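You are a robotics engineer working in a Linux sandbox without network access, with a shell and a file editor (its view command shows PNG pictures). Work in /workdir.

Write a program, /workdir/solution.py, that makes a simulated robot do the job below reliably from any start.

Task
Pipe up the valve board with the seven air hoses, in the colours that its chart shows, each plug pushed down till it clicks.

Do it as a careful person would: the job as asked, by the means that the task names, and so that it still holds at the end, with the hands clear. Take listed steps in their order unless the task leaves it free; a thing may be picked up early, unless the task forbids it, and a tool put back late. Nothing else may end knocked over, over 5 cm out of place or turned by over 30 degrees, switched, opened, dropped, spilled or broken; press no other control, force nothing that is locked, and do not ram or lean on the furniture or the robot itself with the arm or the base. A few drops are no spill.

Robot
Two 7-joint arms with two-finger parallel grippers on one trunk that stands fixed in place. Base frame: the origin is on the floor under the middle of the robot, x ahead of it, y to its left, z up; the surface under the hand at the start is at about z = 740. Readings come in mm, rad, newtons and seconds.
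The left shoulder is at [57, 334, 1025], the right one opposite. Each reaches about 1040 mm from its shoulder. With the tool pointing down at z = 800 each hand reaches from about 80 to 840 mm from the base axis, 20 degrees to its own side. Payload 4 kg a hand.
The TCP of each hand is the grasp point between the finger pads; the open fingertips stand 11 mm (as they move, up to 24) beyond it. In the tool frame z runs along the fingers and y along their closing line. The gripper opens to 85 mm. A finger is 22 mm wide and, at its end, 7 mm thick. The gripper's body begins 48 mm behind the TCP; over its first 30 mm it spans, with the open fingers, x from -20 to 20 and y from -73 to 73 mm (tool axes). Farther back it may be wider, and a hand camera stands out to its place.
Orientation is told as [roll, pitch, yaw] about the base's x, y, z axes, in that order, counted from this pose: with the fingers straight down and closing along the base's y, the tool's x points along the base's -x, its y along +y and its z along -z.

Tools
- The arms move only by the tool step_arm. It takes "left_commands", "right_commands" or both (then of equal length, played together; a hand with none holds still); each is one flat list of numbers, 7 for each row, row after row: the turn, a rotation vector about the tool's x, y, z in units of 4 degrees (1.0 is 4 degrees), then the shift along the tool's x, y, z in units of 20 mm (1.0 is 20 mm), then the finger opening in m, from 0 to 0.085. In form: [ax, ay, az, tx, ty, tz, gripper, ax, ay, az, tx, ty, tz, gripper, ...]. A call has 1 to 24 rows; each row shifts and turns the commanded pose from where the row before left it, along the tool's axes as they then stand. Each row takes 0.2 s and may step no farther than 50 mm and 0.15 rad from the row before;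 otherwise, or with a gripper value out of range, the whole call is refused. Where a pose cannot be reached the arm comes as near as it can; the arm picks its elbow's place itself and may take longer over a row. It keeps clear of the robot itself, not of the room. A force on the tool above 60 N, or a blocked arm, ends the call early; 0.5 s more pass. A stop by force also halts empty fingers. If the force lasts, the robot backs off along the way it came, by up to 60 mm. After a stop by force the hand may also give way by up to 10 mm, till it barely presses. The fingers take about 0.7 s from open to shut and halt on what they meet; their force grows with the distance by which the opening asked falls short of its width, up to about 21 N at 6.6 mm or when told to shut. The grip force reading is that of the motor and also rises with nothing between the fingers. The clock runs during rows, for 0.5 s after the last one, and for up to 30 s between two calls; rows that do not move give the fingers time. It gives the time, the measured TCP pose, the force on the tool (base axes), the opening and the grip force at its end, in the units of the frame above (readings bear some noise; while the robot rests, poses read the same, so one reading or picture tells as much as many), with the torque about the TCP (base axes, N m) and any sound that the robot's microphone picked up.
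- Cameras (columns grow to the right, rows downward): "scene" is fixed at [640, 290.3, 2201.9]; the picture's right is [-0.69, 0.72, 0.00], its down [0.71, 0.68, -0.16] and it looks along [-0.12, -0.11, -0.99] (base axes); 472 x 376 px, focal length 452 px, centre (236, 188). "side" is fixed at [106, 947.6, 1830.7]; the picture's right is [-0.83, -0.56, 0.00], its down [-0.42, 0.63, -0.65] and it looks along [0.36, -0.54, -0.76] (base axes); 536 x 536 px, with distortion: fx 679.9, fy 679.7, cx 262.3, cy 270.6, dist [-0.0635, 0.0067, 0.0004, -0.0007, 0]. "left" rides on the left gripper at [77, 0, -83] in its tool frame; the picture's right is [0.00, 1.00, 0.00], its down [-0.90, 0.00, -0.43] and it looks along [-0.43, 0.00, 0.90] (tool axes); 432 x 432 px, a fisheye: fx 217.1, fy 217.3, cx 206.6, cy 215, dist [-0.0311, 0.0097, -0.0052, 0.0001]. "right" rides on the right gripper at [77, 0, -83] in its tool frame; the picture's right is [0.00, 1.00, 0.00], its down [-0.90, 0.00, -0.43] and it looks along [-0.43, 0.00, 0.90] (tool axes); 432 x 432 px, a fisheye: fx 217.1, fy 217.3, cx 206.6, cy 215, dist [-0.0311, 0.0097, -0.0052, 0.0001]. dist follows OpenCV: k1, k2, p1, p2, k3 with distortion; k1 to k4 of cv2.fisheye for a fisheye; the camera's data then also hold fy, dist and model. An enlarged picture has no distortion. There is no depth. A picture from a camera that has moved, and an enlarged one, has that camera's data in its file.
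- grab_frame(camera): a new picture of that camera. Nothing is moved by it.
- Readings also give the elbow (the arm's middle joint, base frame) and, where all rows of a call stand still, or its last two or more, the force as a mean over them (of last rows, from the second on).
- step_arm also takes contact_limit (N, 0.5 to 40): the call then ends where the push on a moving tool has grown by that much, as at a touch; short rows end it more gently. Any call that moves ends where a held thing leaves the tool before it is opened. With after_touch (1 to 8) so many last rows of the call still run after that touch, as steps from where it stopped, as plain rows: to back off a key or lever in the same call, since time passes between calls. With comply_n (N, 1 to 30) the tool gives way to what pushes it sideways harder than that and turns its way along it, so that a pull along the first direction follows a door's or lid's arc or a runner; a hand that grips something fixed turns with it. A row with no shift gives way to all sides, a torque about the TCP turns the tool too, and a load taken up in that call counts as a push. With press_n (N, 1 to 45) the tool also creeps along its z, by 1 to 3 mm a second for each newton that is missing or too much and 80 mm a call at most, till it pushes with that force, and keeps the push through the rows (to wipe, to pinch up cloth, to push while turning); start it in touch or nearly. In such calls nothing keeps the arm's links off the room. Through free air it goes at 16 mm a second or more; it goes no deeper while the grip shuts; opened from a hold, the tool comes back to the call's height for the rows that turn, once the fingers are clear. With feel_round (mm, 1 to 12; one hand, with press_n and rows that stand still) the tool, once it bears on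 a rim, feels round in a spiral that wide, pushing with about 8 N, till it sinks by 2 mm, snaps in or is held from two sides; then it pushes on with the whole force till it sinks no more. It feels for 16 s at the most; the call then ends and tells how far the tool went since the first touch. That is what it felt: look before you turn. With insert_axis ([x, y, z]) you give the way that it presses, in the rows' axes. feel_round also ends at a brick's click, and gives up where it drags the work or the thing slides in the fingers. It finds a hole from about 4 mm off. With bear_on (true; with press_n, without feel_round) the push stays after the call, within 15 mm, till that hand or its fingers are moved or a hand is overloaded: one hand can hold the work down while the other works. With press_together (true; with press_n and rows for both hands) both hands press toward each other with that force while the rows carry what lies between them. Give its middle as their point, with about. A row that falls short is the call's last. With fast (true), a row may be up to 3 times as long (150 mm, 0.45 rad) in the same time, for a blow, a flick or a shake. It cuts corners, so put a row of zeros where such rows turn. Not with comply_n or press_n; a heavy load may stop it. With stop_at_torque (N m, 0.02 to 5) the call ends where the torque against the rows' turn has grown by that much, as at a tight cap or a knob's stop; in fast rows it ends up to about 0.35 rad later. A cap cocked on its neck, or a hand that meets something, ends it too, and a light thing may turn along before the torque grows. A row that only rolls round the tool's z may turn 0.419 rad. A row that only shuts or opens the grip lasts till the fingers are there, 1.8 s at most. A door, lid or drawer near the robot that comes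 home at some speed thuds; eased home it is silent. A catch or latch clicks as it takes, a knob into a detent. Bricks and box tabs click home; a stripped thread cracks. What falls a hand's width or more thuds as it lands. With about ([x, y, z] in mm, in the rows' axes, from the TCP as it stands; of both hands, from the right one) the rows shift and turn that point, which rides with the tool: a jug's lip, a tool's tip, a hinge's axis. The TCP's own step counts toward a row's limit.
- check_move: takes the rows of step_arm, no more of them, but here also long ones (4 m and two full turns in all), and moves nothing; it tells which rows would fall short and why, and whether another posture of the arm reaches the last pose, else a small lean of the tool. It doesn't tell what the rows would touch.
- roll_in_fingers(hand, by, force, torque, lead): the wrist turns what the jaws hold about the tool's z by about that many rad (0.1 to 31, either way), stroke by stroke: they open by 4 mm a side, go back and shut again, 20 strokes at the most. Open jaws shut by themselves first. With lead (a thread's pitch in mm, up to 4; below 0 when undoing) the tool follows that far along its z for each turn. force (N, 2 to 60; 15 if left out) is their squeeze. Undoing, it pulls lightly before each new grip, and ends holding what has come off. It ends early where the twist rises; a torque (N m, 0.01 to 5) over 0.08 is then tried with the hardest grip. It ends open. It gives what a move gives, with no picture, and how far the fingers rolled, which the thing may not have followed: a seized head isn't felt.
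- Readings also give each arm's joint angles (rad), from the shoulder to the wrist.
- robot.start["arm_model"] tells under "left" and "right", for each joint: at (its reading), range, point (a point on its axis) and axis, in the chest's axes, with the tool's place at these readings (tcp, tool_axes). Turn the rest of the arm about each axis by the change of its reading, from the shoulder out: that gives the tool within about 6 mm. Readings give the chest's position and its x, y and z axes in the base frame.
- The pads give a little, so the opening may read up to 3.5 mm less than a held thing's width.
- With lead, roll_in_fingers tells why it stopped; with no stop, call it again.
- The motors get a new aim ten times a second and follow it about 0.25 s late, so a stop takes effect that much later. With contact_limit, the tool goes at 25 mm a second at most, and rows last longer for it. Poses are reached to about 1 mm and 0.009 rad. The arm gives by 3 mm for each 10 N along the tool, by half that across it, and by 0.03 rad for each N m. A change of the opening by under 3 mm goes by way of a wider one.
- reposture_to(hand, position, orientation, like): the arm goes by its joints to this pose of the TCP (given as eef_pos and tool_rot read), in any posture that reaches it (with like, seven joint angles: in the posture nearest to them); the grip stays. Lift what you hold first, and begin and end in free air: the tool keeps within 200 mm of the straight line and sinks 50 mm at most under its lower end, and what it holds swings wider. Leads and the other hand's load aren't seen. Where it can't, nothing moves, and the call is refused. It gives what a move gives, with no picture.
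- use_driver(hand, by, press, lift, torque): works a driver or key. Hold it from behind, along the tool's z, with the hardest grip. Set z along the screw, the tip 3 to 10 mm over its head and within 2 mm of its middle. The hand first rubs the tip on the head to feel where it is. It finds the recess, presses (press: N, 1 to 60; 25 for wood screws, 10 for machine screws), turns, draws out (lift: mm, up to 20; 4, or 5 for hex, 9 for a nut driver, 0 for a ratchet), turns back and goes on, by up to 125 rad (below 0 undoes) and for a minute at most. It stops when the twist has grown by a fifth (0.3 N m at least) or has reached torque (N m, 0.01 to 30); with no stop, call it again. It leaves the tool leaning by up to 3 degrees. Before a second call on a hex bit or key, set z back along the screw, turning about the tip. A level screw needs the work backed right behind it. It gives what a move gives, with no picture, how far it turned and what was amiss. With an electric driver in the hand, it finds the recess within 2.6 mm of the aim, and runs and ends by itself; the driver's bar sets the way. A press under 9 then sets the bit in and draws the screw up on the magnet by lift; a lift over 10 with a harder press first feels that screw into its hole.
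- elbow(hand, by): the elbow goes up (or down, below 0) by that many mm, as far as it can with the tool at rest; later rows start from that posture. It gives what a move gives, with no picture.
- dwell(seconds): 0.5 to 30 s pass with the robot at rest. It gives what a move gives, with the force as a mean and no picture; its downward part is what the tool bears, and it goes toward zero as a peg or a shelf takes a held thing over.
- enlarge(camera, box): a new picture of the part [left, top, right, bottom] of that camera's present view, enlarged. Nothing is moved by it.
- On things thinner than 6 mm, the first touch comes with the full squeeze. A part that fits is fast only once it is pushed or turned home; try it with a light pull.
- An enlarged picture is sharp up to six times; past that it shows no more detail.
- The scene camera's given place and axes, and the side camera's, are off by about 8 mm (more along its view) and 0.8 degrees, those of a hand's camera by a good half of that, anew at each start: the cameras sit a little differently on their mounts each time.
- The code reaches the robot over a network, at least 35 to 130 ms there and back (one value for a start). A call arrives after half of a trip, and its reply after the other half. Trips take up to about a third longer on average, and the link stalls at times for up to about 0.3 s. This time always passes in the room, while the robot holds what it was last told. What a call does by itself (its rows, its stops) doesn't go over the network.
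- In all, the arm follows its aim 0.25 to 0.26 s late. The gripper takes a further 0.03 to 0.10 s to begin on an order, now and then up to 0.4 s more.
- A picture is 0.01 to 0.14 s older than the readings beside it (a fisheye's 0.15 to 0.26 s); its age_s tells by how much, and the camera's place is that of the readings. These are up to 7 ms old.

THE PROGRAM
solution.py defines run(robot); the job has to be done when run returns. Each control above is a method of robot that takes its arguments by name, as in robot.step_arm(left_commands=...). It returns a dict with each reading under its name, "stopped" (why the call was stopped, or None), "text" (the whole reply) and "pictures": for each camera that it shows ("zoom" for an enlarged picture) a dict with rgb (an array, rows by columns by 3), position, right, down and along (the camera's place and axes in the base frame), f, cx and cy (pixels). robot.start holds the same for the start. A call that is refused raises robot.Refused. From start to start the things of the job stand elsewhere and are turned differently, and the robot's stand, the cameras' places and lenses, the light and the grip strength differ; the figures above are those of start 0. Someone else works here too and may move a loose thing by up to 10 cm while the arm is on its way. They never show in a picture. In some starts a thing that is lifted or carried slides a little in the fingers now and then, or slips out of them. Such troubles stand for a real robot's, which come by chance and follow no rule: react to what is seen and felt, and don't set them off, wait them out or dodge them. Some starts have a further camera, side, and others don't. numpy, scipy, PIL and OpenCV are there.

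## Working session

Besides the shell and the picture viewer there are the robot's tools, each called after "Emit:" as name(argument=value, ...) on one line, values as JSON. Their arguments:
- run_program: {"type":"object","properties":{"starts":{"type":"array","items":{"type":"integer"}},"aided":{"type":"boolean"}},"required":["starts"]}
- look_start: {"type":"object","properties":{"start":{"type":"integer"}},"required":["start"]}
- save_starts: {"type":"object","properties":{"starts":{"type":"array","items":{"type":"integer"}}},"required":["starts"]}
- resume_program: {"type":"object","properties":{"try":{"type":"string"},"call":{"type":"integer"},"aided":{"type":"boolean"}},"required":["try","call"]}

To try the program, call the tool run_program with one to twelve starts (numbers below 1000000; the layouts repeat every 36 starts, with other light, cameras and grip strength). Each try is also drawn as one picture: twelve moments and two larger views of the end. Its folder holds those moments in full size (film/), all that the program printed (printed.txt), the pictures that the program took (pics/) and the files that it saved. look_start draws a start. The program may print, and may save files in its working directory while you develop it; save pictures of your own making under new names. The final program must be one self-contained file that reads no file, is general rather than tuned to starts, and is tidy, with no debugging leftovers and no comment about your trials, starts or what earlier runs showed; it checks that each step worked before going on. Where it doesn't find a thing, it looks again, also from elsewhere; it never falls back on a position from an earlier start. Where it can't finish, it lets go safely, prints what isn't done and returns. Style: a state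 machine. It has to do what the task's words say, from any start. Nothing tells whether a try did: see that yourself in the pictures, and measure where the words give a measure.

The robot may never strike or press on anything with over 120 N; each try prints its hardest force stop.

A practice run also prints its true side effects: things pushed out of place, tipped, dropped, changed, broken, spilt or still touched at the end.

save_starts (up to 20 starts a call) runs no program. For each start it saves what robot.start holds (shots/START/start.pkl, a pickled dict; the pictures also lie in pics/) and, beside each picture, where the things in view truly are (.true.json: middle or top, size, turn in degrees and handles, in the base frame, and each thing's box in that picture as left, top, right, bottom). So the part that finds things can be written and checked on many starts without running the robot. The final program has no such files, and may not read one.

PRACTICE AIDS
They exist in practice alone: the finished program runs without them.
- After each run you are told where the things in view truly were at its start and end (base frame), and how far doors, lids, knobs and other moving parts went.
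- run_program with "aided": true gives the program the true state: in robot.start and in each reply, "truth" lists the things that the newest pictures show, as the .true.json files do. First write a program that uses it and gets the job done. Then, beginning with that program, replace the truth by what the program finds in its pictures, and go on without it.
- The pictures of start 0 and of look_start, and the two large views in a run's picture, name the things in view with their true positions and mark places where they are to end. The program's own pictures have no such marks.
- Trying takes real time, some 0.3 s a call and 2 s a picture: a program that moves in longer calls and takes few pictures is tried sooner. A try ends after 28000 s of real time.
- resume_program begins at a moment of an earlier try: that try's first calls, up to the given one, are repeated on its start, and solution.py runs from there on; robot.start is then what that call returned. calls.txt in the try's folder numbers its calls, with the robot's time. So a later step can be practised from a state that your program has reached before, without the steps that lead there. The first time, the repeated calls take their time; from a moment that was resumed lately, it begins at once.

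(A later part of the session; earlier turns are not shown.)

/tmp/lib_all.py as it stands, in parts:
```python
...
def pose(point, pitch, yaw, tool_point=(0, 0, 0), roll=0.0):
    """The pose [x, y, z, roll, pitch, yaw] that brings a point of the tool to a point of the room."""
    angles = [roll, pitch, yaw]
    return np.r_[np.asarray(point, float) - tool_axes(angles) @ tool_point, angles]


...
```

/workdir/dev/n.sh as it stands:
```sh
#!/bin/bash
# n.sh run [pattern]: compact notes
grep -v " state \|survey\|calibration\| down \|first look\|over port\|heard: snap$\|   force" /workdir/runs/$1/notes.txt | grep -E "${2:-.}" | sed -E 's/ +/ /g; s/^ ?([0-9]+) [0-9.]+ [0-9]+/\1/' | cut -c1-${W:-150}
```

```bash
cd /workdir; for s in 2 13 15 28 1 18 7 26; do echo "== $s"; W=170 dev/n.sh 029_start$s "TROUBLE|SLID|CRASH|STOP|pop|thud|reach|Error"; done
```

```text
== 2
73 STOP stopped in row 1 (left hand): it sank and bears again, or is held from two sides; the commanded pose is now the measured one
88 STOP stopped in row 1 (right hand): it sank and bears again, or is held from two sides; the commanded pose is now the measured one
95 STOP stopped in row 1 (right hand): it sank and bears again, or is held from two sides; the commanded pose is now the measured one
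150 STOP stopped in row 5 (right hand): the arm was blocked (upper arm on something outside); the commanded pose is now the measured one
150 TROUBLE a hand was stopped on its way: stopped in row 5 (right hand): the arm was blocked (upper arm on something outside); the commanded pose is now the measured one
168 STOP stopped in row 5 (right hand): the arm was blocked (upper arm on something outside); the commanded pose is now the measured one
168 TROUBLE a hand was stopped on its way: stopped in row 5 (right hand): the arm was blocked (upper arm on something outside); the commanded pose is now the measured one
195 STOP stopped in row 1 (right hand): it sank and bears again, or is held from two sides; the commanded pose is now the measured one
276 STOP stopped in row 1 (left hand): it sank and bears again, or is held from two sides; the commanded pose is now the measured one
284 cylinder SLIDE BACK 6 26
290 entered SLIDE BACK [-0.4 -0.1 7.5] [-0.3 0.3 -2.5] True
291 pushed SLIDE BACK [-0. -0.2 -0. ] heard: snap [ 0.2 -1. 16.8]
338 TROUBLE the right hand has no plug in its fingers
390 cylinder SLIDE OUT 10 50
396 entered SLIDE OUT [-0.4 -0.1 11. ] [0.9 0.5 0.1] True
397 STOP stopped in row 1 (right hand): it sank and bears again, or is held from two sides; the commanded pose is now the measured one
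397 felt SLIDE OUT [0.7 0.4 5.1]
398 pushed SLIDE OUT [0.2 0.2 0.3] heard: snap [-1. -2.3 16.6]
458 STOP stopped in row 1 (right hand): it sank and bears again, or is held from two sides; the commanded pose is now the measured one
532 STOP stopped in row 1 (left hand): it sank and bears again, or is held from two sides; the commanded pose is now the measured one
547 STOP stopped in row 1 (right hand): it sank and bears again, or is held from two sides; the commanded pose is now the measured one
608 TROUBLE no plug is seen to stand under the hose
641 STOP stopped in row 1 (right hand): it sank and bears again, or is held from two sides; the commanded pose is now the measured one
649 TROUBLE the plug did not click into 3B
658 STOP stopped in row 1 (right hand): it sank and bears again, or is held from two sides; the commanded pose is now the measured one
== 13
72 STOP stopped in row 1 (left hand): it sank and bears again, or is held from two sides; the commanded pose is now the measured one
87 STOP stopped in row 1 (right hand): it sank and bears again, or is held from two sides; the commanded pose is now the measured one
156 STOP stopped in row 1 (right hand): it sank and bears again, or is held from two sides; the commanded pose is now the measured one
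171 STOP stopped in row 1 (left hand): it sank and bears again, or is held from two sides; the commanded pose is now the measured one
234 in hand left SLID -0.14 <white [ 8.6 -0. 33. ] az0 dip-59 sl31 s0.00>
234 TROUBLE a plug has slid in the fingers
263 STOP stopped in row 1 (left hand): it sank and bears again, or is held from two sides; the commanded pose is now the measured one
271 cylinder SLIDE BACK 6 26
277 entered SLIDE BACK [-0.9 -0.4 7.5] [ 1.2 0.3 -2.3] True
278 pushed SLIDE BACK [-1. -0.5 0.8] heard: snap [-2.2 -0.8 17.8]
346 STOP stopped in row 1 (left hand): it sank and bears again, or is held from two sides; the commanded pose is now the measured one
354 cylinder SLIDE OUT 10 50
360 entered SLIDE OUT [ 0.1 -0.4 10.4] [0.8 0.5 0. ] True
361 STOP stopped in row 1 (right hand): it sank and bears again, or is held from two sides; the commanded pose is now the measured one
361 felt SLIDE OUT [-0.1 0.3 4.5]
362 pushed SLIDE OUT [-0.1 -0. -0. ] heard: snap [-1. -2.4 19.4]
381 STOP stopped in row 14 (right hand): the arm was blocked (upper arm on something outside); the commanded pose is now the measured one
381 TROUBLE a hand was stopped on its way: stopped in row 14 (right hand): the arm was blocked (upper arm on something outside); the commanded pose is now the measured on
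428 STOP stopped in row 1 (right hand): it sank and bears again, or is held from two sides; the commanded pose is now the measured one
443 STOP stopped in row 1 (left hand): it sank and bears again, or is held from two sides; the commanded pose is now the measured one
514 STOP stopped in row 1 (left hand): it sank and bears again, or is held from two sides; the commanded pose is now the measured one
528 STOP stopped in row 1 (right hand): it sank and bears again, or is held from two sides; the commanded pose is now the measured one
588 TROUBLE no plug is seen to stand under the hose
641 STOP stopped in row 1 (left hand): it sank and bears again, or is held from two sides; the commanded pose is now the measured one
== 15
78 STOP stopped in row 1 (left hand): it sank and bears again, or is held from two sides; the commanded pose is now the measured one
122 TROUBLE the plug does not stand well for taking
179 STOP stopped in row 1 (right hand): it sank and bears again, or is held from two sides; the commanded pose is now the measured one
194 STOP stopped in row 1 (left hand): it sank and bears again, or is held from two sides; the commanded pose is now the measured one
270 STOP stopped in row 1 (left hand): it sank and bears again, or is held from two sides; the commanded pose is now the measured one
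278 cylinder SLIDE BACK -4 26
284 entered SLIDE BACK [-1. 0.6 11.2] [-0.5 0.8 0.1] True
285 STOP stopped in row 1 (right hand): it sank and bears again, or is held from two sides; the commanded pose is now the measured one
285 felt SLIDE BACK [-1.4 1.2 4.9]
286 pushed SLIDE BACK [-1.3 0.9 0.3] heard: snap [ 0.6 -1.1 19.9]
338 TROUBLE the left hand has no plug in its fingers
406 STOP stopped in row 1 (left hand): it sank and bears again, or is held from two sides; the commanded pose is now the measured one
481 STOP stopped in row 1 (right hand): it sank and bears again, or is held from two sides; the commanded pose is now the measured one
496 STOP stopped in row 1 (left hand): it sank and bears again, or is held from two sides; the commanded pose is now the measured one
517 TROUBLE the left hand has no plug in its fingers
534 TROUBLE the left hand has no plug in its fingers
596 STOP stopped in row 1 (left hand): it sank and bears again, or is held from two sides; the commanded pose is now the measured one
611 STOP stopped in row 1 (right hand): it sank and bears again, or is held from two sides; the commanded pose is now the measured one
628 TROUBLE the left hand has no plug in its fingers
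634 TROUBLE the plug is not where it lay
646 TROUBLE the left hand has no plug in its fingers
653 TROUBLE the plug is not where it lay
665 TROUBLE the left hand has no plug in its fingers
679 TROUBLE the left hand has no plug in its fingers
687 TROUBLE the plug is not where it lay
701 TROUBLE the left hand has no plug in its fingers
715 TROUBLE the left hand has no plug in its fingers
774 STOP stopped in row 1 (left hand): it sank and bears again, or is held from two sides; the commanded pose is now the measured one
782 cylinder SLIDE OUT 11 51
788 entered SLIDE OUT [ 0.5 -0.7 11.7] [-0.3 -0.3 1.4] True
789 STOP stopped in row 1 (right hand): it sank and bears again, or is held from two sides; the commanded pose is now the measured one
789 felt SLIDE OUT [-0.6 0.3 5.9]
790 pushed SLIDE OUT [-0.6 0.4 0.1] heard: snap [-2. -0.9 19.5]
== 28
63 TROUBLE no plug is seen to stand under the hose
109 STOP stopped in row 1 (left hand): it sank and bears again, or is held from two sides; the commanded pose is now the measured one
124 STOP stopped in row 1 (right hand): it sank and bears again, or is held from two sides; the commanded pose is now the measured one
168 TROUBLE no plug is seen to stand under the hose
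230 in hand left SLID -0.13 <white [ 6.8 -0. 33.9] az0 dip-64 sl26 s0.00>
255 TROUBLE the left hand has no plug in its fingers
271 STOP stopped in row 1 (left hand): the held thing left the tool; the commanded pose is now the measured one
271 TROUBLE the left hand has no plug in its fingers
317 TROUBLE the plug does not come to sit well in the fingers
347 TROUBLE the plug does not come to sit well in the fingers
374 STOP stopped in row 22 (left hand): the arm was blocked; the commanded pose is now the measured one
374 TROUBLE a hand was stopped on its way: stopped in row 22 (left hand): the arm was blocked; the commanded pose is now the measured one
375 STOP stopped in row 7 (left hand): the arm was blocked; the commanded pose is now the measured one
375 TROUBLE a hand was stopped on its way: stopped in row 7 (left hand): the arm was blocked; the commanded pose is now the measured one
376 STOP stopped in row 6 (left hand): the arm was blocked; the commanded pose is now the measured one
376 TROUBLE a hand was stopped on its way: stopped in row 6 (left hand): the arm was blocked; the commanded pose is now the measured one
377 STOP stopped in row 6 (left hand): the arm was blocked; the commanded pose is now the measured one
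377 TROUBLE a hand was stopped on its way: stopped in row 6 (left hand): the arm was blocked; the commanded pose is now the measured one
378 STOP stopped in row 1: the simulation cannot go on; the commanded pose is now the measured one
378 TROUBLE a hand was stopped on its way: stopped in row 1: the simulation cannot go on; the commanded pose is now the measured one
== 1
154 STOP stopped in row 2 (right hand): the arm was blocked (upper arm on something outside); the commanded pose is now the measured one
154 TROUBLE a hand was stopped on its way: stopped in row 2 (right hand): the arm was blocked (upper arm on something outside); the commanded pose is now the measured one
155 STOP stopped in row 2 (right hand): the arm was blocked (upper arm on something outside); the commanded pose is now the measured one
155 TROUBLE a hand was stopped on its way: stopped in row 2 (right hand): the arm was blocked (upper arm on something outside); the commanded pose is now the measured one
171 STOP stopped in row 1 (right hand): it sank and bears again, or is held from two sides; the commanded pose is now the measured one
179 STOP stopped in row 1 (right hand): it sank and bears again, or is held from two sides; the commanded pose is now the measured one
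180 TROUBLE the plug did not click into 2B
194 STOP stopped in row 1 (right hand): it sank and bears again, or is held from two sides; the commanded pose is now the measured one
197 in hand right SLID -0.06 <white [ 6.3 0. 34.6] az0 dip-64 sl26 s0.00> | T-e [ 1.9 0. -0.5] tilt 13/8
202 TROUBLE the plug did not click into 2B
207 in hand right SLID -0.06 <white [ 5.2 0. 34.9] az0 dip-69 sl21 s0.00> | T-e [ 0.5 -0.4 -0.6] tilt 8/5
207 TROUBLE a plug has slid in the fingers
226 TROUBLE the plug does not stand well for taking
282 STOP stopped in row 1 (right hand): it sank and bears again, or is held from two sides; the commanded pose is now the measured one
283 TROUBLE the plug did not click into 2B
288 in hand right SLID -0.03 <white [ 5.8 0. 33.3] az0 dip-63 sl27 s0.00> | T-e [ 2.3 -0. -1.7] tilt 9/6
288 TROUBLE a plug has slid in the fingers
307 TROUBLE the plug does not stand well for taking
328 TROUBLE the plug does not stand well for taking
329 >> right hand out of reach, approached as far as the arm can: row 13 (row 13: the arm would meet the other arm; short by 5.0 mm and 0.017 rad)
329 TROUBLE a hand was stopped on its way: out of reach
== 18
80 STOP stopped in row 1 (left hand): it sank and bears again, or is held from two sides; the commanded pose is now the measured one
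95 STOP stopped in row 1 (right hand): it sank and bears again, or is held from two sides; the commanded pose is now the measured one
168 TROUBLE the plug does not stand well for taking
189 STOP stopped in row 2 (right hand): the arm was blocked (upper arm on something outside); the commanded pose is now the measured one
189 TROUBLE a hand was stopped on its way: stopped in row 2 (right hand): the arm was blocked (upper arm on something outside); the commanded pose is now the measured one
208 TROUBLE the plug does not stand well for taking
229 STOP stopped in row 3 (right hand): the arm was blocked (upper arm on something outside); the commanded pose is now the measured one
229 TROUBLE a hand was stopped on its way: stopped in row 3 (right hand): the arm was blocked (upper arm on something outside); the commanded pose is now the measured one
260 TROUBLE no plug is seen to stand under the hose
289 TROUBLE the plug does not stand well for taking
315 in hand left SLID 0.05 <white [ 6.3 -0. 33.7] az0 dip-64 sl26 s0.00> | T-e [ 1.7 -0.1 -1.9] tilt 12/10
316 TROUBLE a plug has slid in the fingers
343 TROUBLE no plug is seen to stand under the hose
371 TROUBLE no plug is seen to stand under the hose
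400 TROUBLE no plug is seen to stand under the hose
429 TROUBLE no plug is seen to stand under the hose
== 7
80 in hand right SLID 0.12 <blue [ 8.3 0. 33.1] az0 dip-49 sl41 s0.00> | T-e [ 0.2 -0. -1.3] tilt 2/6
81 TROUBLE a plug has slid in the fingers
108 TROUBLE no plug is seen to stand under the hose
138 TROUBLE no plug is seen to stand under the hose
168 TROUBLE the plug does not stand well for taking
199 TROUBLE no plug is seen to stand under the hose
228 TROUBLE the plug does not stand well for taking
259 TROUBLE no plug is seen to stand under the hose
290 TROUBLE no plug is seen to stand under the hose
321 TROUBLE no plug is seen to stand under the hose
344 TROUBLE the plug does not stand well for taking
371 TROUBLE the plug does not stand well for taking
== 26
71 STOP stopped in row 1 (left hand): it sank and bears again, or is held from two sides; the commanded pose is now the measured one
126 TROUBLE the left hand has no plug in its fingers
156 TROUBLE no plug is seen to stand under the hose
203 STOP stopped in row 1 (right hand): it sank and bears again, or is held from two sides; the commanded pose is now the measured one
289 STOP stopped in row 1 (left hand): it sank and bears again, or is held from two sides; the commanded pose is now the measured one
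297 cylinder SLIDE BACK 6 26
303 entered SLIDE BACK [-0. -0.4 10.8] [-0.8 0.5 0.3] True
304 felt SLIDE BACK [-0.1 0.9 3.5]
305 pushed SLIDE BACK [ 0.1 1.1 -0.6] heard: snap [ 3.4 -1.4 24.2]
383 STOP stopped in row 1 (left hand): it sank and bears again, or is held from two sides; the commanded pose is now the measured one
391 cylinder SLIDE OUT 11 51
397 entered SLIDE OUT [ 0.8 -0.2 11.9] [-0.4 -0.3 0.2] True
398 STOP stopped in row 1 (right hand): it sank and bears again, or is held from two sides; the commanded pose is now the measured one
398 felt SLIDE OUT [-0. 0.5 5.9]
399 pushed SLIDE OUT [-0.3 0.7 0.5] heard: snap [ 0.6 -0.3 20.2]
458 STOP stopped in row 1 (right hand): it sank and bears again, or is held from two sides; the commanded pose is now the measured one
473 STOP stopped in row 1 (left hand): it sank and bears again, or is held from two sides; the commanded pose is now the measured one
515 TROUBLE the right hand has no plug in its fingers
544 TROUBLE the right hand has no plug in its fingers
578 TROUBLE the plug does not come to sit well in the fingers
600 TROUBLE the plug does not stand well for taking
627 TROUBLE the plug does not stand well for taking
656 TROUBLE the plug does not come to sit well in the fingers
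688 TROUBLE the plug does not come to sit well in the fingers
715 TROUBLE the plug does not stand well for taking
735 TROUBLE the plug does not stand well for taking
757 TROUBLE the plug does not stand well for taking
809 STOP stopped in row 1 (left hand): it sank and bears again, or is held from two sides; the commanded pose is now the measured one
823 STOP stopped in row 1 (right hand): it sank and bears again, or is held from two sides; the commanded pose is now the measured one
857 STOP stopped in row 24 (left hand): the arm was blocked; the commanded pose is now the measured one
857 TROUBLE a hand was stopped on its way: stopped in row 24 (left hand): the arm was blocked; the commanded pose is now the measured one
858 STOP stopped in row 6 (left hand): the arm was blocked; the commanded pose is now the measured one
858 TROUBLE a hand was stopped on its way: stopped in row 6 (left hand): the arm was blocked; the commanded pose is now the measured one
859 STOP stopped in row 6 (left hand): the arm was blocked; the commanded pose is now the measured one
859 TROUBLE a hand was stopped on its way: stopped in row 6 (left hand): the arm was blocked; the commanded pose is now the measured one
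860 STOP stopped in row 6 (left hand): the arm was blocked; the commanded pose is now the measured one
860 TROUBLE a hand was stopped on its way: stopped in row 6 (left hand): the arm was blocked; the commanded pose is now the measured one
861 STOP stopped in row 6 (left hand): the arm was blocked; the commanded pose is now the measured one
861 TROUBLE a hand was stopped on its way: stopped in row 6 (left hand): the arm was blocked; the commanded pose is now the measured one
862 STOP stopped in row 6 (left hand): the arm was blocked; the commanded pose is now the measured one
862 TROUBLE a hand was stopped on its way: stopped in row 6 (left hand): the arm was blocked; the commanded pose is now the measured one
863 STOP stopped in row 6 (left hand): the arm was blocked; the commanded pose is now the measured one
863 TROUBLE a hand was stopped on its way: stopped in row 6 (left hand): the arm was blocked; the commanded pose is now the measured one
864 STOP stopped in row 6 (left hand): the arm was blocked; the commanded pose is now the measured one
864 TROUBLE a hand was stopped on its way: stopped in row 6 (left hand): the arm was blocked; the commanded pose is now the measured one
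865 STOP stopped in row 6 (left hand): the arm was blocked; the commanded pose is now the measured one
865 TROUBLE a hand was stopped on its way: stopped in row 6 (left hand): the arm was blocked; the commanded pose is now the measured one
866 STOP stopped in row 6 (left hand): the arm was blocked; the commanded pose is now the measured one
866 TROUBLE a hand was stopped on its way: stopped in row 6 (left hand): the arm was blocked; the commanded pose is now the measured one
867 STOP stopped in row 6 (left hand): the arm was blocked; the commanded pose is now the measured one
867 TROUBLE a hand was stopped on its way: stopped in row 6 (left hand): the arm was blocked; the commanded pose is now the measured one
```

```bash
cd /workdir; cat src/e_plan.py
```

```text
# Ways to hold a plug, as its place in the tool frame.
FINGER_END = 24.0
BY_BODY = Plug(None, (14, 0, FINGER_END - 6), (1, 0, 0))  # from above, to lift it off the table
SLANTED = Plug(None, (8.1, 0, FINGER_END + 9.2), (0.5, 0, 0.866))  # in the air, to push it in
STANDING_Z = TABLE_Z + TIP_LENGTH  # the nose of a plug that hangs from its hose and stands on its tip
SLACK = 10.0  # how far the hose is let down after the tip has touched
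CLEAR_LIFT = 45.0  # from there up till the plug hangs clear of the things on the table
SHEDDING_LIFT = 195.0  # and till a hose that was lifted along has slid off
CROSSING_Z = 970.0  # a plug's nose on its way over the hoses that are plugged in

# The hand in the tool frame: the corners of its half-open fingertips, and balls as x, y, z and radius.
FINGER_CORNERS = np.array([(x, y, FINGER_END) for x in (-11, 11) for y in (-17, 17)])
HAND_BALLS = np.array([(0, 9, 12, 10), (0, -9, 12, 10), (0, 20, -12, 13), (0, -20, -12, 13), (0, 30, -38, 16),
                       (0, -30, -38, 16), (0, 25, -65, 24), (0, -25, -65, 24), (0, 0, -105, 44), (77, 0, -90, 20),
                       (-45, 0, -120, 18), (0, 0, -160, 48), (60, 25, -180, 25), (60, -25, -180, 25),
                       (0, 0, -230, 48), (0, 0, -310, 62)], float)

# What stands about, as boxes in the board's frame: the valves, the air block and cylinders, the bin, the tools, the wall.
BOXES = np.array([[(-30, -165, 700), (45, 180, 790)], [(-147, 132, 700), (-101, 178, 797)],
                  [(-225, 65, 700), (-85, 95, 799)], [(-205, -35, 700), (-85, -5, 799)],
                  [(-185, -135, 700), (-85, -105, 799)], [(115, 400, 700), (400, 700, 875)],
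                  [(105, -700, 700), (400, -230, 860)], [(-900, -900, 0), (400, WALL_Y, 3000)]], float)


def hand_balls(q):
    return q[:3] + HAND_BALLS[:, :3] @ tool_axes(q[3:]).T


def hands_gap(a, b):
    """The least distance between two hands at their poses."""
    distances = np.linalg.norm(hand_balls(a)[:, None] - hand_balls(b), axis=2)
    return float((distances - HAND_BALLS[:, 3] - HAND_BALLS[:, 3:]).min())


def drawn_back(q, by):
    return shifted(q, -by * tool_axes(q[3:])[:, 2])


def viewing_pose(q):
    """From where a hand looks at a hanging plug that it is to take at a pose."""
    return shifted(drawn_back(q, 75), -25 * heading(q[5]))


def upright_pose(held, nose, yaw):
    """The pose that puts a held plug's nose at a point, its tip straight down."""
    return pose(nose, -held.slant, yaw, held.nose)


def dangling(held, q):
    """The plug at the other end of the hose, where it hangs from a plug that a hand holds at a pose."""
    plug, dips = held.from_tool(q), (-90, -45, 0, 40, 90)
    behind, below = np.interp(plug.dip, dips, (0, 45, 70, 70, 44)), np.interp(plug.dip, dips, (412, 400, 368, 335, 308))
    return Plug(plug.colour, plug.at(-11.5) + np.sign(held.slant) * behind * heading(q[5]) - below * UP, -UP)


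class Planner:
    """Chooses poses that the arms reach and that keep the hands clear of the things on the table."""

    def __init__(self, arms, board):
        self.arms = arms
        self.board = board
        self.seated = set()
        self.loose = []  # the middle lines of the other hoses at the side where one is taken
        self.chart_edge = {1: 60.0, -1: 60.0}

    def note_chart(self, view, side):
        """Notes how near the chart's foot comes to the hoses on one side of the board."""
        spots = level_grid((30, min(205 * side, 360 * side)), (170, max(205 * side, 360 * side)), TABLE_Z, 2.0)
        light = view.sample(likeness(view.rgb, "white"), view.project(self.board.to_base(spots))) > 0.4
        wide = cv2.morphologyEx(light.astype(np.uint8), cv2.MORPH_OPEN, np.ones((10, 10), np.uint8)) > 0
        self.chart_edge[side] = float(np.clip(spots[wide][:, 0].min(initial=150), 50, 150))

    def room(self, q):
        """The least distance from the hand at a pose to anything but the table and the hoses."""
        centres = self.board.to_board(hand_balls(q))
        boxes = np.array([*BOXES, *(np.add(PORTS[port], [(-6, -6, 0), (6, 6, 45)]) for port in self.seated)])
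        outside = np.maximum(np.maximum(boxes[:, 0] - centres[:, None], centres[:, None] - boxes[:, 1]), 0)
        gaps = np.linalg.norm(outside, axis=2).min(axis=1)
        x, y, z = centres.T
        edge = np.where(np.abs(y) < 200, 60, np.where(y > 0, self.chart_edge[1], self.chart_edge[-1]))
        chart = np.max([0.87 * (edge - x) + 0.5 * (z - TABLE_Z), np.abs(y) - 360, z - 1010], axis=0)
        return float((np.minimum(gaps, chart) - HAND_BALLS[:, 3]).min())

    def crowding(self, q):
        """How deep the hand at a pose reaches into the arches of the hoses that are plugged in."""
        angles = np.linspace(0.3, np.pi - 0.3, 9)[:, None]
        arches = [np.add(PORTS[a], np.subtract(PORTS[b], PORTS[a]) * (1 - np.cos(angles)) / 2) + UP * (35 + 70 * np.sin(angles))
                  for a, b, _, _ in CHART if a in self.seated and b in self.seated]
        centres = self.board.to_board(hand_balls(q))
        return sum(max(20 - (np.linalg.norm(arch[:, None] - centres, axis=2) - HAND_BALLS[:, 3]).min(), 0) for arch in arches)

    def strain(self, hand, q):
        """Zero for an easy pose, growing as the arm nears its length or the end of a joint."""
        to_wrist = wrist(q) - self.arms.shoulder[hand]
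        span, wound = length(to_wrist), self.arms.wound(hand, q)
        if not 300 < span < REACH or not 8 < wound < 352:
            return np.inf
        bend = np.arccos((span ** 2 + FOREARM ** 2 - UPPER_ARM ** 2) / (2 * FOREARM * span))
        rise = np.arcsin(to_wrist[2] / span) - bend
        folded = angle_between(heading(azimuth(to_wrist)) * np.cos(rise) + UP * np.sin(rise), tool_axes(q[3:])[:, 2])
        if folded > 112:
            return np.inf
        steep = np.arcsin(to_wrist[2] / span) + np.arcsin(FOREARM * np.sin(bend) / UPPER_ARM)
        return (max(span - 660, 0) + max(400 - span, 0) + 3 * max(abs(wound - 180) - 150, 0) + 3 * max(folded - 95, 0)
                + 3 * max(25 - folded, 0) + 8 * max(steep / DEG - 74, 0))

    def upright_arm(self, hand, q):
        """Points along the middle of an arm at a pose, with its elbow up."""
        shoulder, end = self.arms.shoulder[hand], wrist(q)
        span, way = min(length(end - shoulder), REACH), unit(end - shoulder)
        along = (span ** 2 + UPPER_ARM ** 2 - FOREARM ** 2) / (2 * span)
        elbow = shoulder + along * way + np.sqrt(max(UPPER_ARM ** 2 - along ** 2, 0)) * unit(UP - way * way[2])
        return arm_line(shoulder, elbow, end, q[:3])

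    def meeting(self, hand, q, other_q):
        """Zero while the two arms and hands at their poses keep well apart, growing as they near each other."""
        gap = lines_gap(self.upright_arm(hand, q), self.upright_arm(OTHER[hand], other_q))
        return 1.5 * max(215 - gap, 0) + 5 * max(35 - hands_gap(q, other_q), 0)

    def grasp_pose(self, hand, plug, grasp, roll=0.0):
        """The pose in which a hand has a lying plug in a grasp from above."""
        way = np.sign(grasp.slant)
        askew = np.clip(plug.dip, -10, 24)
        q = pose(plug.nose, -way * (plug.dip - askew), azimuth(-way * plug.axis), grasp.nose + [0.08 * abs(askew), 0, 0], roll)
        corners = q[:3] + FINGER_CORNERS @ tool_axes(q[3:]).T
        q[2] += max(np.max(self.board.floor(corners) + 0.8 - corners[:, 2]), 0)
        q = self.arms.unwound(hand, q)
        wound = self.arms.wound(hand, q)
        q[5] += SIDE[hand] * (np.clip(wound, 14, 346) - wound)
        return q

    def best_grasp(self, hand, plug, grasp):
        """The cost and the roll of the best way to take a lying plug in a grasp."""
        options = []
        for roll in (0, 5, -5, 10, -10, 14, -14):
            q = self.grasp_pose(hand, plug, grasp, roll)
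            room = self.room(q)
            cost = 0.5 * self.strain(hand, shifted(q, 25 * UP)) + 4 * abs(roll) + 5 * max(12 - room, 0)
            options.append((cost if room > -3 else np.inf, roll))
        return min(options)

    def best_insertion(self, hand, port, liked, shunned):
        """The yaw at which a hand best stands at a port: near one that is liked, away from those that are shunned."""
        options = []
        for turned in range(-100, 101, 10):
            q = upright_pose(SLANTED, self.board.port(port), liked + turned)
            above = shifted(q, (CROSSING_Z - PORTS[port][2]) * UP)
            strain = max(self.strain(hand, q), self.strain(hand, drawn_back(q, 70)), self.strain(hand, above))
            room = min(self.room(q), self.room(drawn_back(q, 70)))
            options.append((0.5 * strain + turned ** 2 / 80 + 10 * max(6 - room, 0) + self.crowding(q)
                            + sum(40 for yaw in shunned if abs(yaw - q[5]) < 25), q[5]))
        cost, yaw = min(options)
        if cost == np.inf:
            raise Trouble("the %s hand does not reach %s" % (hand, port))
        return yaw

    def best_escort(self, hand, port, yaw):
        """While a hand plugs in at a yaw: the way from its plug to the other one, and the yaw of the hand that holds that up."""
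        other, options = OTHER[hand], []
        noses = [self.board.port(port), np.r_[self.board.port(port)[:2], CROSSING_Z]]
        for (back, up), toward, turned in itertools.product(((100, 225), (150, 190), (190, 150)), (10, 25, 40), (0, 15, 30, 45)):
            way = up * UP - back * heading(SIDE[hand] * toward)
            cost = 0.1 * abs(back - 150) + turned ** 2 / 60 + 1.5 * max(angle_between(way * [1, 1, 0], heading(yaw)) - 50, 0)
            for nose in noses:
                q = upright_pose(SLANTED, nose + way, SIDE[hand] * (toward - turned))
                cost += 0.3 * self.strain(other, q) + self.meeting(other, q, upright_pose(SLANTED, nose, yaw))
            options.append((cost, way, q[5]))
        return min(options, key=lambda option: option[0])[1:]

    def raised_poses(self, hand, held, nose, yaw):
        """Ways to hold a plug up so that the other one stands at a point."""
        if held.slant < 60:
            stances = [(-held.slant + lean, yaw) for lean in (0, 15)]
        else:
            bearing = azimuth(nose - self.arms.shoulder[hand])
            stances = [(pitch, bearing + SIDE[hand] * wound) for pitch in (15, 35, 55) for wound in (110, 145)]
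        poses = [pose(np.zeros(3), *stance) for stance in stances]
        return [shifted(q, nose - SLACK * UP - dangling(held, q).nose) for q in poses]

    def best_hang(self, holder, held, yaws, near, shunned):
        """The holder's pose and the taker's yaw for taking a plug that hangs over the bare table."""
        taker, options = OTHER[holder], []
        side = np.sign(self.board.to_board(near)[1] + 170 * SIDE[holder])
        for x, y in itertools.product(range(-220, -19, 25), (245, 275, 305, -245, -275)):
            nose = self.board.to_base([x, side * y, STANDING_Z])
            place = 0.2 * abs(x + 140) + 0.3 * length((nose - near)[:2]) + 200 * (y < 0)
            place += sum(80 for spot in shunned if length(spot - nose) < 50)
            place += sum(max(55 - np.linalg.norm(line - nose, axis=1).min(), 0) for line in self.loose)
            for turned in (0, -25, 25, -50, 50):
                take = upright_pose(SLANTED, nose, yaws[taker] + turned)
                ready = viewing_pose(take)
                cost = place + 0.5 * abs(turned) + max(self.strain(taker, take), self.strain(taker, ready))
                for raised in self.raised_poses(holder, held, nose, yaws[holder] + turned) if cost < np.inf else ():
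                    top = shifted(raised, (SHEDDING_LIFT if held.slant > 60 else CLEAR_LIFT) * UP)
                    options.append((cost + self.strain(holder, raised) + 0.3 * self.strain(holder, top), raised, take, ready))
        best = (np.inf, None, None)
        for cost, raised, take, ready in sorted(options, key=lambda option: option[0]):
            if cost < best[0]:
                cost += (10 * max(15 - self.room(take), 0) + 10 * max(40 - self.room(raised), 0) + self.crowding(take)
                         + max(self.meeting(holder, raised, take), self.meeting(holder, raised, ready)))
                best = min(best, (cost, raised, take[5]), key=lambda option: option[0])
        if best[1] is None:
            raise Trouble("there is no place where both hands reach the hose")
        return best[1:]


def taking_pose(plug, yaw):
    """The pose near a yaw that has a standing plug in the slanted grasp, leaning with it as far as the table allows."""
    ahead, aside = heading(yaw), heading(yaw + 90)
    lean = np.clip(np.arctan2(plug.axis @ ahead, -plug.axis[2]) / DEG, -6, 9)
    roll = np.clip(np.arcsin(plug.axis @ aside), -0.2, 0.2)
    axes = turn(ahead * roll) @ tool_axes([0, -SLANTED.slant - lean, yaw])
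    angles = Rotation.from_matrix(axes * [-1, 1, -1]).as_euler("xyz", degrees=True)
    angles[2] += 360 * np.round((yaw - angles[2]) / 360)
    return np.r_[plug.at(-10) - axes @ SLANTED.at(-10), angles]
```

```bash
cd /workdir; cat src/d_arms.py
```

```text
class Trouble(Exception):
    """A step did not work."""


def arm_line(shoulder, elbow, wrist_point, tcp):
    corners = shoulder, elbow, wrist_point, (wrist_point + tcp) / 2
    return np.vstack([np.linspace(a, b, 6) for a, b in zip(corners, corners[1:])])


def lines_gap(a, b):
    return float(np.linalg.norm(a[..., :, None, :] - b[..., None, :, :], axis=-1).min())


class Linkage:
    """One arm's joints, to tell ahead what rows will do to them."""

    def __init__(self, start, hand):
        model, chest, axes = start["arm_model"][hand], np.array(start["chest position"]), np.array(start["chest axes"])
        self.zero, self.limits = np.array(model["at"]), np.array(model["range"])
        self.points = chest + np.vstack([model["point"], model["tcp"]]) @ axes
        self.axes = np.vstack([model["axis"], model["tool_axes"]]) @ axes

    def placed(self, joints):
        """Points on the seven joints and the TCP; the joints' axes and the tool's."""
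        points, axes = self.points.copy(), self.axes.copy()
        for i, change in enumerate(joints - self.zero):
            rotation = turn(axes[i] * change)
            points[i:] = (points[i:] - points[i]) @ rotation.T + points[i]
            axes[i:] = axes[i:] @ rotation.T
        return points, axes

    def follow(self, joints, q, swing=0.0):
        """The joints after the least change that reaches a near pose, the elbow swung left by about so many rad."""
        for step in range(3):
            points, axes = self.placed(joints)
            rates = np.r_[np.cross(axes[:7], points[7] - points[:7]).T / 1000, axes[:7].T]
            miss = np.r_[(q[:3] - points[7]) / 1000, turn_vector(tool_axes(q[3:]) @ axes[7:])]
            joints = joints + rates.T @ np.linalg.solve(rates @ rates.T + 1e-4 * np.eye(6), miss)
            if swing and step == 0:
                idle = np.linalg.svd(rates)[2][-1]
                joints = joints + idle * swing / ((idle[:3] @ axes[:3]) @ unit(points[1] - points[5]))
        return joints

    def sweep(self, joints, track):
        """Along a track: points on the arm's middle line at each row, and by how many rad a joint passes its range."""
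        lines, beyond = [], -np.inf
        for q in track:
            joints = self.follow(joints, q)
            beyond = max(beyond, np.max(np.maximum(self.limits[:, 0] - joints, joints - self.limits[:, 1])))
            points = self.placed(joints)[0]
            lines.append(arm_line(points[1], points[3], points[5], points[7]))
        return np.array(lines), beyond


class Arms:
    """Moves the two hands through poses [x, y, z, roll, pitch, yaw], with the yaw counted on past a half turn."""

    def __init__(self, robot):
        self.robot = robot
        self.reading = robot.start
        self.aim = {hand: np.zeros(6) for hand in HANDS}
        self.grip = {hand: 85.0 for hand in HANDS}
        self.mount = {hand: (CAMERA_AT, CAMERA_AXES) for hand in HANDS}
        self.linkage = {hand: Linkage(robot.start, hand) for hand in HANDS}
        self.shoulder = {hand: self.linkage[hand].points[1] for hand in HANDS}
        self.heard = ""
        self.wall_y = -np.inf
        for hand in HANDS:
            self.take_bearings(hand)

    def note(self, *words):
        pass

    def take_bearings(self, hand):
        """Takes the measured pose as the aim, its yaw on the turn that the last joint stands in."""
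        q = self.measured(hand)
        self.aim[hand][5] = self.bearing(hand, q) + SIDE[hand] * (180 - self.reading[hand + "_joint angles"][6] / DEG)
        self.aim[hand] = self.measured(hand)

    def bearing(self, hand, q):
        return azimuth(wrist(q) - self.shoulder[hand])

    def wound(self, hand, q):
        """How far into its turn the last joint stands at a pose: it goes from 5 to 355 degrees."""
        return SIDE[hand] * (q[5] - self.bearing(hand, q))

    def unwound(self, hand, q):
        """The same pose with its yaw on the turn that the last joint can reach."""
        return np.r_[q[:5], q[5] - SIDE[hand] * 360 * (self.wound(hand, q) // 360)]

    def measured(self, hand):
        q = np.r_[self.reading[hand + "_eef_pos"], np.degrees(self.reading[hand + "_tool_rot"])]
        q[5] += 360 * np.round((self.aim[hand][5] - q[5]) / 360)
        return q

    def point(self, hand, tool_point):
        q = self.measured(hand)
        return q[:3] + tool_axes(q[3:]) @ tool_point

    def opening(self, hand):
        return self.reading[hand + "_opening"]

    def force(self, hand):
        return np.array(self.reading[hand + "_wrist_force"])

    def tracks(self, ways, speed):
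        """Rows of poses along the hands' waypoints, which they pass together, easing in and out."""
        ways = {hand: np.vstack([self.aim[hand], way]) for hand, way in ways.items()}
        rows = {}
        for hand, way in ways.items():
            step = np.diff(way, axis=0)
            turned = np.hypot(np.abs(step[:, 3]) + np.abs(step[:, 5]), step[:, 4])
            rows[hand] = np.maximum(np.linalg.norm(step[:, :3], axis=1) / (0.2 * speed), turned / 8)
        marks = np.r_[0, np.cumsum(np.max(list(rows.values()), axis=0) + 1e-6)]
        longest = marks[-1]
        pace = np.ones(int(np.ceil(longest + (1.1 if longest > 2 else 0))))
        if longest > 2:
            pace[[0, -1]] = 0.5, 0.4
        share = np.cumsum(pace) / pace.sum()
        return {hand: np.column_stack([np.interp(share * longest, marks, column) for column in way.T])
                for hand, way in ways.items()}

    def commands(self, tracks):
        commands = {}
        for hand, track in tracks.items():
            rows = []
            for a, b in zip(np.vstack([self.aim[hand], track]), track):
                axes = tool_axes(a[3:])
                rows += [*turn_vector(axes.T @ tool_axes(b[3:])) / (4 * DEG), *(b[:3] - a[:3]) @ axes / 20, self.grip[hand] / 1000]
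            commands[hand + "_commands"] = [float(value) for value in rows]
        return commands

    def move(self, speed=230.0, options=None, **ways):
        """Follows the waypoints; tells whether the hands got to their ends."""
        tracks = self.tracks(ways, speed)
        self.heard = ""
        for first in range(0, len(next(iter(tracks.values()))), 24):
            part = {hand: track[first:first + 24] for hand, track in tracks.items()}
            try:
                self.reading = self.robot.step_arm(**self.commands(part), **(options or {}))
            except self.robot.Refused as refusal:
                raise Trouble("a move was refused: %s" % refusal)
            self.heard += " ".join(line for line in self.reading["text"].splitlines() if "heard" in line)
            cut_short = bool(self.reading["stopped"]) or "out of reach" in self.reading["text"]
            for hand, track in part.items():
                self.aim[hand] = track[-1]
                if cut_short:
                    self.take_bearings(hand)
            if cut_short:
                return False
        return True

    def go(self, speed=230.0, options=None, **ways):
        if not self.move(speed, options, **ways):
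            raise Trouble("a hand was stopped on its way: " + (self.reading["stopped"] or "out of reach"))

    def settle(self, hand, q, within=0.6):
        """Steps off what a move has left between the tool and a pose."""
        for _ in range(2):
            miss = self.measured(hand) - q
            if length(miss[:3]) < within and length(miss[3:]) < 0.6:
                break
            self.aim[hand] = self.measured(hand)
            self.go(**{hand: q})

    def feel_down(self, hand, force, radius):
        """Presses the tool straight down and feels round for a hole."""
        down = -UP @ tool_axes(self.aim[hand][3:])
        self.move(options={"press_n": force, "feel_round": radius, "insert_axis": down.tolist()}, **{hand: self.aim[hand]})
        self.take_bearings(hand)

    def set_grip(self, hand, opening):
        self.grip[hand] = opening
        self.move(**{hand: self.aim[hand]})

    def route(self, hand, target, height):
        """Waypoints that rise to a height, cross over, nearly upright where the hand turns far, and come down."""
        start, end = self.aim[hand].copy(), target.copy()
        rise = np.clip(length((end - start)[:2]) * 2, 0, None)
        top = min(height, max(start[2], end[2]) + rise)
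        start[2], end[2] = max(start[2], top), max(end[2], top)
        share = np.linspace(0, 1, 11)
        way = start + share[:, None] * (end - start)
        if abs(end[5] - start[5]) > 60:
            limit = 20 + 70 * np.clip(np.abs(share - 0.5) * 5 - 1.5, 0, 1)
            way[:, 4] = np.clip(way[:, 4], -limit, limit)
            way[:, 5] = start[5] + np.clip(share * 1.3 - 0.15, 0, 1) * (end[5] - start[5])
        return [self.drawn_in(hand, q) for q in way] + [target]

    def joints(self, hand):
        return np.array(self.reading[hand + "_joint angles"])

    def reposture(self, hand, q, like=None):
        """Goes to a pose by the joints, into the posture nearest to a given one, or else with the elbow up."""
        if like is None:
            bearing = self.bearing(hand, q)
            last = np.clip(180 - SIDE[hand] * (q[5] - bearing), -165, 165) * DEG
            like = np.array([-SIDE[hand] * bearing * DEG, 0.5, 0.0, 1.5, 0.0, 1.2, last])
        self.reading = self.robot.reposture_to(hand=hand, position=q[:3].tolist(), like=like.tolist(),
                                               orientation=(((q[3:] + 180) % 360 - 180) * DEG).tolist())
        self.take_bearings(hand)

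    def raise_elbow(self, hand, q):
        """Where an arm's joints have wandered far from its plain posture, brings it back to that at a pose."""
        angles = self.joints(hand)
        if min(angles[1], angles[3], angles[5]) < 0 or not -1.3 < SIDE[hand] * angles[2] < 0.5 or abs(angles[4]) > 2:
            try:
                self.reposture(hand, q)
            except self.robot.Refused:
                self.note("refused", hand, angles)

    def prepare(self, ways):
        """Swings the elbows first where ways would take one to the wall or the other arm, or a joint to its end."""
        tracks = self.tracks(ways, 300)
        for hand, track in tracks.items():
            linkage, other = self.linkage[hand], OTHER[hand]
            other_lines = self.linkage[other].sweep(self.joints(other), tracks.get(other, [self.aim[other]]))[0]

            def excess(joints):
                lines, beyond = linkage.sweep(joints, track)
                return (max(300 * (beyond + 0.04), 0) + 2 * max(self.wall_y + ELBOW_ROOM - lines[..., 1].min(), 0)
                        + 0.5 * max(ARM_ROOM - lines_gap(lines, other_lines), 0))

            options = [(excess(self.joints(hand)), [])]
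            for swing in (0.2, -0.2) if options[0][0] > 3 else ():
                postures = [self.joints(hand)]
                while len(postures) < 7 and (len(postures) < 3 or options[-1][0] < options[-2][0]):
                    postures.append(linkage.follow(postures[-1], self.aim[hand], swing))
                    options.append((excess(postures[-1]) + 2 + len(postures), postures[:0:-2][::-1]))
            if options[0][0] > 3: self.note("elbow", hand, np.array([o[0] for o in options]))
            q = self.aim[hand]
            for posture in min(options, key=lambda option: option[0])[1]:
                self.reposture(hand, q, posture)

    def part(self):
        """Moves the hands apart where the arms have come too near each other; a low hand goes no lower."""
        a, b = (self.linkage[hand].sweep(self.joints(hand), [self.aim[hand]])[0][0] for hand in HANDS)
        i, j = np.unravel_index(np.linalg.norm(a[:, None] - b, axis=2).argmin(), (len(a), len(b)))
        for hand in sorted(HANDS, key=lambda hand: -self.aim[hand][2]):
            q = shifted(self.aim[hand], 45 * SIDE[hand] * unit(a[i] - b[j]))
            q[2] = max(q[2], min(self.aim[hand][2], 1000))
            self.move(100, **{hand: self.drawn_in(hand, q)})

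    def look(self, hand, point=None, half=50):
        """The hand camera's whole picture, or the enlarged part of it round a point."""
        if point is None:
            picture = self.robot.grab_frame(camera=hand)["pictures"][hand]
        else:
            whole = View(self.robot.start["pictures"][hand], np.zeros(3))
            q = self.measured(hand)
            whole.position, whole.axes = self.point(hand, self.mount[hand][0]), tool_axes(q[3:]) @ self.mount[hand][1]
            u, v = np.clip(whole.project(point), half, np.array(whole.rgb.shape[1::-1]) - half).astype(int).tolist()
            picture = self.robot.enlarge(camera=hand, box=[u - half, v - half, u + half, v + half])["pictures"]["zoom"]
        return View(picture, self.reading[hand + "_eef_pos"], self.mount[hand])

    def stretch(self, hand, q):
        """Distance from shoulder to wrist at a pose."""
        return length(wrist(q) - self.shoulder[hand])

    def drawn_in(self, hand, q):
        """The pose, shifted off the wall and toward the shoulder as far as the wrist's size and the arm's length ask."""
        q = shifted(q, [0, max(self.wall_y + WRIST_ROOM - wrist(q)[1], 0), 0])
        toward = unit((self.shoulder[hand] - q[:3]) * [1, 1, 0])
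        while self.stretch(hand, q) > REACH - 8 and length((self.shoulder[hand] - q[:3])[:2]) > 200:
            q = shifted(q, 5 * toward)
        return q
```

```bash
cd /workdir; cat > dev/n.sh <<'E'
#!/bin/bash
# n.sh run [pattern] [from] [to]: compact notes
grep -v " state \|survey\|calibration\| down \|first look\|over port\|heard: snap$\|   force\|it sank and bears\|first touch" /workdir/runs/$1/notes.txt | grep -E "${2:-.}" | sed -E 's/ +/ /g; s/^ ?([0-9]+) [0-9.]+ [0-9]+/\1/; s/; the commanded pose.*//; s/a hand was stopped on its way: //; s/stopped in //' | awk -v a=${3:-0} -v b=${4:-99999} '$1+0>=a && $1+0<=b' | cut -c1-${W:-150}
E
dev/n.sh 029_start7 . 20 260; cat dev/pics.py
```

```text
22 way -40 <blue [446.3 312. 746.5] az-110 dip0 s0.72> left 0
22 line 2A left 270 10 [-76.6 -64.3 225. ]
26 second look <blue [445.3 312.8 747.8] az-114 dip-3 s0.95> | T-e [ 0.1 -0.3 -1.2] tilt 90/93
30 hang left [ 488.5 320.4 1153.3 0. 55. 110. ] 35.0
38 expected <blue [483.3 334.7 751.2] az-180 dip90 s0.00>
40 taker sees <blue [508.4 327.6 759.7] az-50 dip71 s0.55> | T-e [-0. -0.4 0.4] tilt 19/19
42 taker sees <blue [508.2 327.5 759.9] az-49 dip71 s0.88> | T-e [ 0.2 -0.3 0.2] tilt 19/19
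46 taker sees <blue [508.1 327.7 759.8] az-51 dip69 s0.96> | T-e [ 0.5 0.1 -0.5] tilt 21/21
48 taker sees <blue [508.4 327.9 759.1] az-51 dip69 s0.88> | T-e [ 0.1 -0.1 0.1] tilt 21/21
52 taker sees <blue [514.1 324.6 752. ] az-41 dip73 s0.94> | T-e [-0.5 -0.9 0.1] tilt 17/17
58 in hand right taken <blue [ 6.6 0.7 34. ] az0 dip-54 sl36 s0.65> | T-e [ 2.1 -0.3 -1.3] tilt 12/11
59 hang right [ 435.5 271.1 1069.2 0. -35.6 35. ] 295.0
68 expected <blue [483.4 304.7 751.2] az-180 dip90 s0.00>
70 taker sees <blue [469.3 275.9 752.1] az-116 dip83 s0.77> | T-e [ 0.1 -0.1 0.5] tilt 5/7
76 in hand left taken <blue [ 8.5 -0.1 32.9] az0 dip-58 sl32 s0.77> | T-e [-0.6 -0. -0.3] tilt 7/6
80 in hand right SLID 0.12 <blue [ 8.3 0. 33.1] az0 dip-49 sl41 s0.00> | T-e [ 0.2 -0. -1.3] tilt 2/6
81 in hand left -0.04 <blue [ 8.5 -0. 32.9] az0 dip-58 sl32 s0.00> | T-e [-0.8 -0.4 0. ] tilt 2/0
81 TROUBLE a plug has slid in the fingers
82 line 2A left 270 10 [-76.6 -64.3 225. ]
82 hang left [ 483.4 361. 1080.2 0. -17.2 270. ] 10.0
90 expected <blue [483.4 304.7 751.2] az-180 dip90 s0.00>
92 taker sees <blue [461.7 316.2 762.3] az132 dip60 s0.45> | T-e [ 6.5 1.1 -5.3] tilt 44/30
94 taker sees <blue [464.1 316.4 758.6] az160 dip46 s1.00> | T-e [ 0.4 -0.7 0.1] tilt 44/44
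98 taker sees <blue [464.3 315.9 758.9] az154 dip53 s0.70> | T-e [ 1.4 0.1 -1.1] tilt 44/37
100 taker sees <blue [463.6 316. 759.1] az160 dip47 s0.95> | T-e [ 1. -0.3 -0.5] tilt 44/43
104 taker sees <blue [475.1 235. 760.5] az169 dip34 s0.35>
106 taker sees <blue [476.1 234.9 760.6] az169 dip32 s0.33>
108 TROUBLE no plug is seen to stand under the hose
109 line 2A left 270 10 [-76.6 -64.3 225. ]
109 hang left [ 460.3 413.9 1070.1 0. -32.2 295. ] 35.0
118 expected <blue [483.2 364.7 751.2] az-180 dip90 s0.00>
120 taker sees <blue [459.3 370.9 752.3] az-179 dip50 s0.68> | T-e [ 0.2 -1.1 -1. ] tilt 40/40
124 taker sees <blue [447.1 375.2 758.9] az-177 dip49 s1.00> | T-e [-2.6 -0.5 0.4] tilt 40/41
128 taker sees <blue [443.8 375.2 760.4] az-178 dip50 s0.95> | T-e [ 0.8 -0.5 -1.2] tilt 40/40
130 taker sees <blue [444.1 375.3 760.3] az-178 dip50 s0.97> | T-e [ 0.6 -0.6 -1.2] tilt 40/40
134 taker sees <blue [445.1 375.6 758.6] az-179 dip51 s0.76> | T-e [-0.3 -0.7 0.4] tilt 40/39
136 taker sees <blue [448.9 377.2 759.6] az-179 dip50 s0.47> | T-e [-4.3 -2.4 -0.4] tilt 40/40
138 TROUBLE no plug is seen to stand under the hose
138 elbow right [ 6.6 10.6 11.6 10.6 11.7]
140 line 2A left 270 10 [-76.6 -64.3 225. ]
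140 hang left [ 410.3 413.8 1070.1 0. -32.2 295. ] 35.0
146 elbow right [20.9 24.9 25.9 24.9 39.4]
149 expected <blue [433.2 364.5 751.2] az-180 dip90 s0.00>
149 elbow right [ 9.6 13.6 14.6 13.6 14.6]
151 taker sees <blue [409.5 370. 753. ] az-179 dip50 s1.00> | T-e [ 0.1 -1.2 -0.8] tilt 40/40
153 elbow right [19.8 23.8 24.8 23.8 24.8]
155 taker sees <blue [390.5 372.6 761.9] az179 dip51 s0.76> | T-e [ 3.3 -0.5 -1.9] tilt 40/39
155 elbow left [19.9 16.9 14.7 13.2 12.2 11.7 11.7 31. 40.6]
162 taker sees <blue [390.4 372.6 761.9] az-180 dip52 s0.50> | T-e [ 4.4 2.3 -7.9] tilt 40/38
162 elbow right [4.3 8.3 9.2 8.3 9.3]
164 taker sees <blue [392.8 375.8 757.8] az-176 dip46 s0.66> | T-e [ 2.3 -0.4 -3.1] tilt 40/44
164 elbow left [ 4.2 7. 7.3 9.9 13.1]
168 taker sees <blue [396.2 376.6 754.2] az-178 dip50 s1.00> | T-e [-0.5 -0.8 -0. ] tilt 40/40
168 TROUBLE the plug does not stand well for taking
170 line 2A left 270 10 [-76.6 -64.3 225. ]
170 hang left [ 433.4 358.9 1070.1 0. -32.2 270. ] 10.0
179 expected <blue [433.4 304.5 751.2] az-180 dip90 s0.00>
181 taker sees <blue [416.1 318.3 752. ] az161 dip47 s1.00> | T-e [ 0.5 -0.8 0.6] tilt 40/43
185 taker sees <blue [409. 319. 759.3] az166 dip50 s1.00> | T-e [-0.2 -0.2 -0.1] tilt 38/40
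189 taker sees <blue [407.8 318. 760.6] az165 dip51 s0.71> | T-e [ 1.2 0.8 -1.5] tilt 38/39
191 taker sees <blue [413.5 319.3 757.6] az165 dip50 s0.47> | T-e [-4.7 -0.4 -3.3] tilt 38/40
195 taker sees <blue [406.6 319.1 754.8] az158 dip55 s0.50> | T-e [ 0.2 -0.6 -4.1] tilt 40/35
197 taker sees <blue [411.9 320.4 750. ] az152 dip58 s0.51> | T-e [-4.3 -1.5 0.2] tilt 41/32
199 TROUBLE no plug is seen to stand under the hose
201 line 2A left 270 10 [-76.6 -64.3 225. ]
201 hang left [ 510.3 384. 1070.1 0. -32.2 295. ] 35.0
210 expected <blue [533.3 334.8 751.2] az-180 dip90 s0.00>
212 taker sees <blue [512.6 347.9 752. ] az176 dip50 s1.00> | T-e [-2. -0.4 -0.7] tilt 41/40
216 taker sees <blue [495.4 349.6 762.4] az-178 dip48 s0.61> | T-e [ 2. -0.9 -3. ] tilt 40/42
220 taker sees <blue [499.3 350.6 758. ] az179 dip52 s1.00> | T-e [-1.3 -1.5 0.9] tilt 40/38
222 taker sees <blue [498.9 350.3 758.2] az179 dip52 s1.00> | T-e [-0.9 -1.2 0.7] tilt 40/38
226 taker sees <blue [506.5 352.1 753.3] az-179 dip49 s0.45> | T-e [-8.1 -2.2 -3. ] tilt 42/41
228 taker sees <blue [500.4 350.3 750.7] az-177 dip46 s0.63> | T-e [-2.4 -0.7 0.1] tilt 42/44
228 TROUBLE the plug does not stand well for taking
230 line 2A left 270 10 [-76.6 -64.3 225. ]
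230 hang left [ 460.3 413.9 1070.1 0. -32.2 295. ] 35.0
239 expected <blue [483.2 364.7 751.2] az-180 dip90 s0.00>
241 taker sees <blue [461.4 370. 752.3] az-180 dip51 s0.68> | T-e [ 1.4 -0.1 -0.3] tilt 40/39
245 taker sees <blue [438.5 373.5 763. ] az180 dip52 s0.45> | T-e [ 9.4 1.6 -4.1] tilt 40/38
249 taker sees <blue [448.2 375.3 759.4] az-178 dip48 s0.89> | T-e [-0.9 -0.6 0. ] tilt 40/42
251 taker sees <blue [447.8 375.1 759.5] az-177 dip48 s0.66> | T-e [-0.5 -0.4 -0. ] tilt 40/42
255 taker sees <blue [460.7 378.6 746.6] az-179 dip52 s0.27> | T-e [-6.7 -4.7 4.3] tilt 40/38
257 taker sees <blue [453.7 375.5 745.7] az-180 dip53 s0.48> | T-e [-7.6 -2.6 4.1] tilt 41/37
259 TROUBLE no plug is seen to stand under the hose
# pics.py size cols run:lo-hi ... : all pictures in those call ranges
import pickle,cv2,numpy as np,sys
size,c=int(sys.argv[1]),int(sys.argv[2]); ims=[]
for a in sys.argv[3:]:
    run,rs=a.split(':'); log=pickle.load(open('/workdir/runs/%s/log.pkl'%run,'rb'))
    for r in rs.split(','):
        lo,hi=(list(map(int,r.split('-')))*2)[:2]
        for n in range(lo,min(hi+1,len(log))):
            if log[n][2]['pictures']:
                im=cv2.resize(list(log[n][2]['pictures'].values())[0]['rgb'],(size,size),interpolation=cv2.INTER_AREA).copy(); cv2.putText(im,run[9:]+':'+str(n),(4,16),0,0.6,(255,255,0),2); ims.append(im)
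c=min(c,len(ims))
while len(ims)%c: ims.append(np.zeros_like(ims[0]))
cv2.imwrite('/workdir/v/m.png',np.vstack([np.hstack(ims[i:i+c]) for i in range(0,len(ims),c)])[...,::-1])
```

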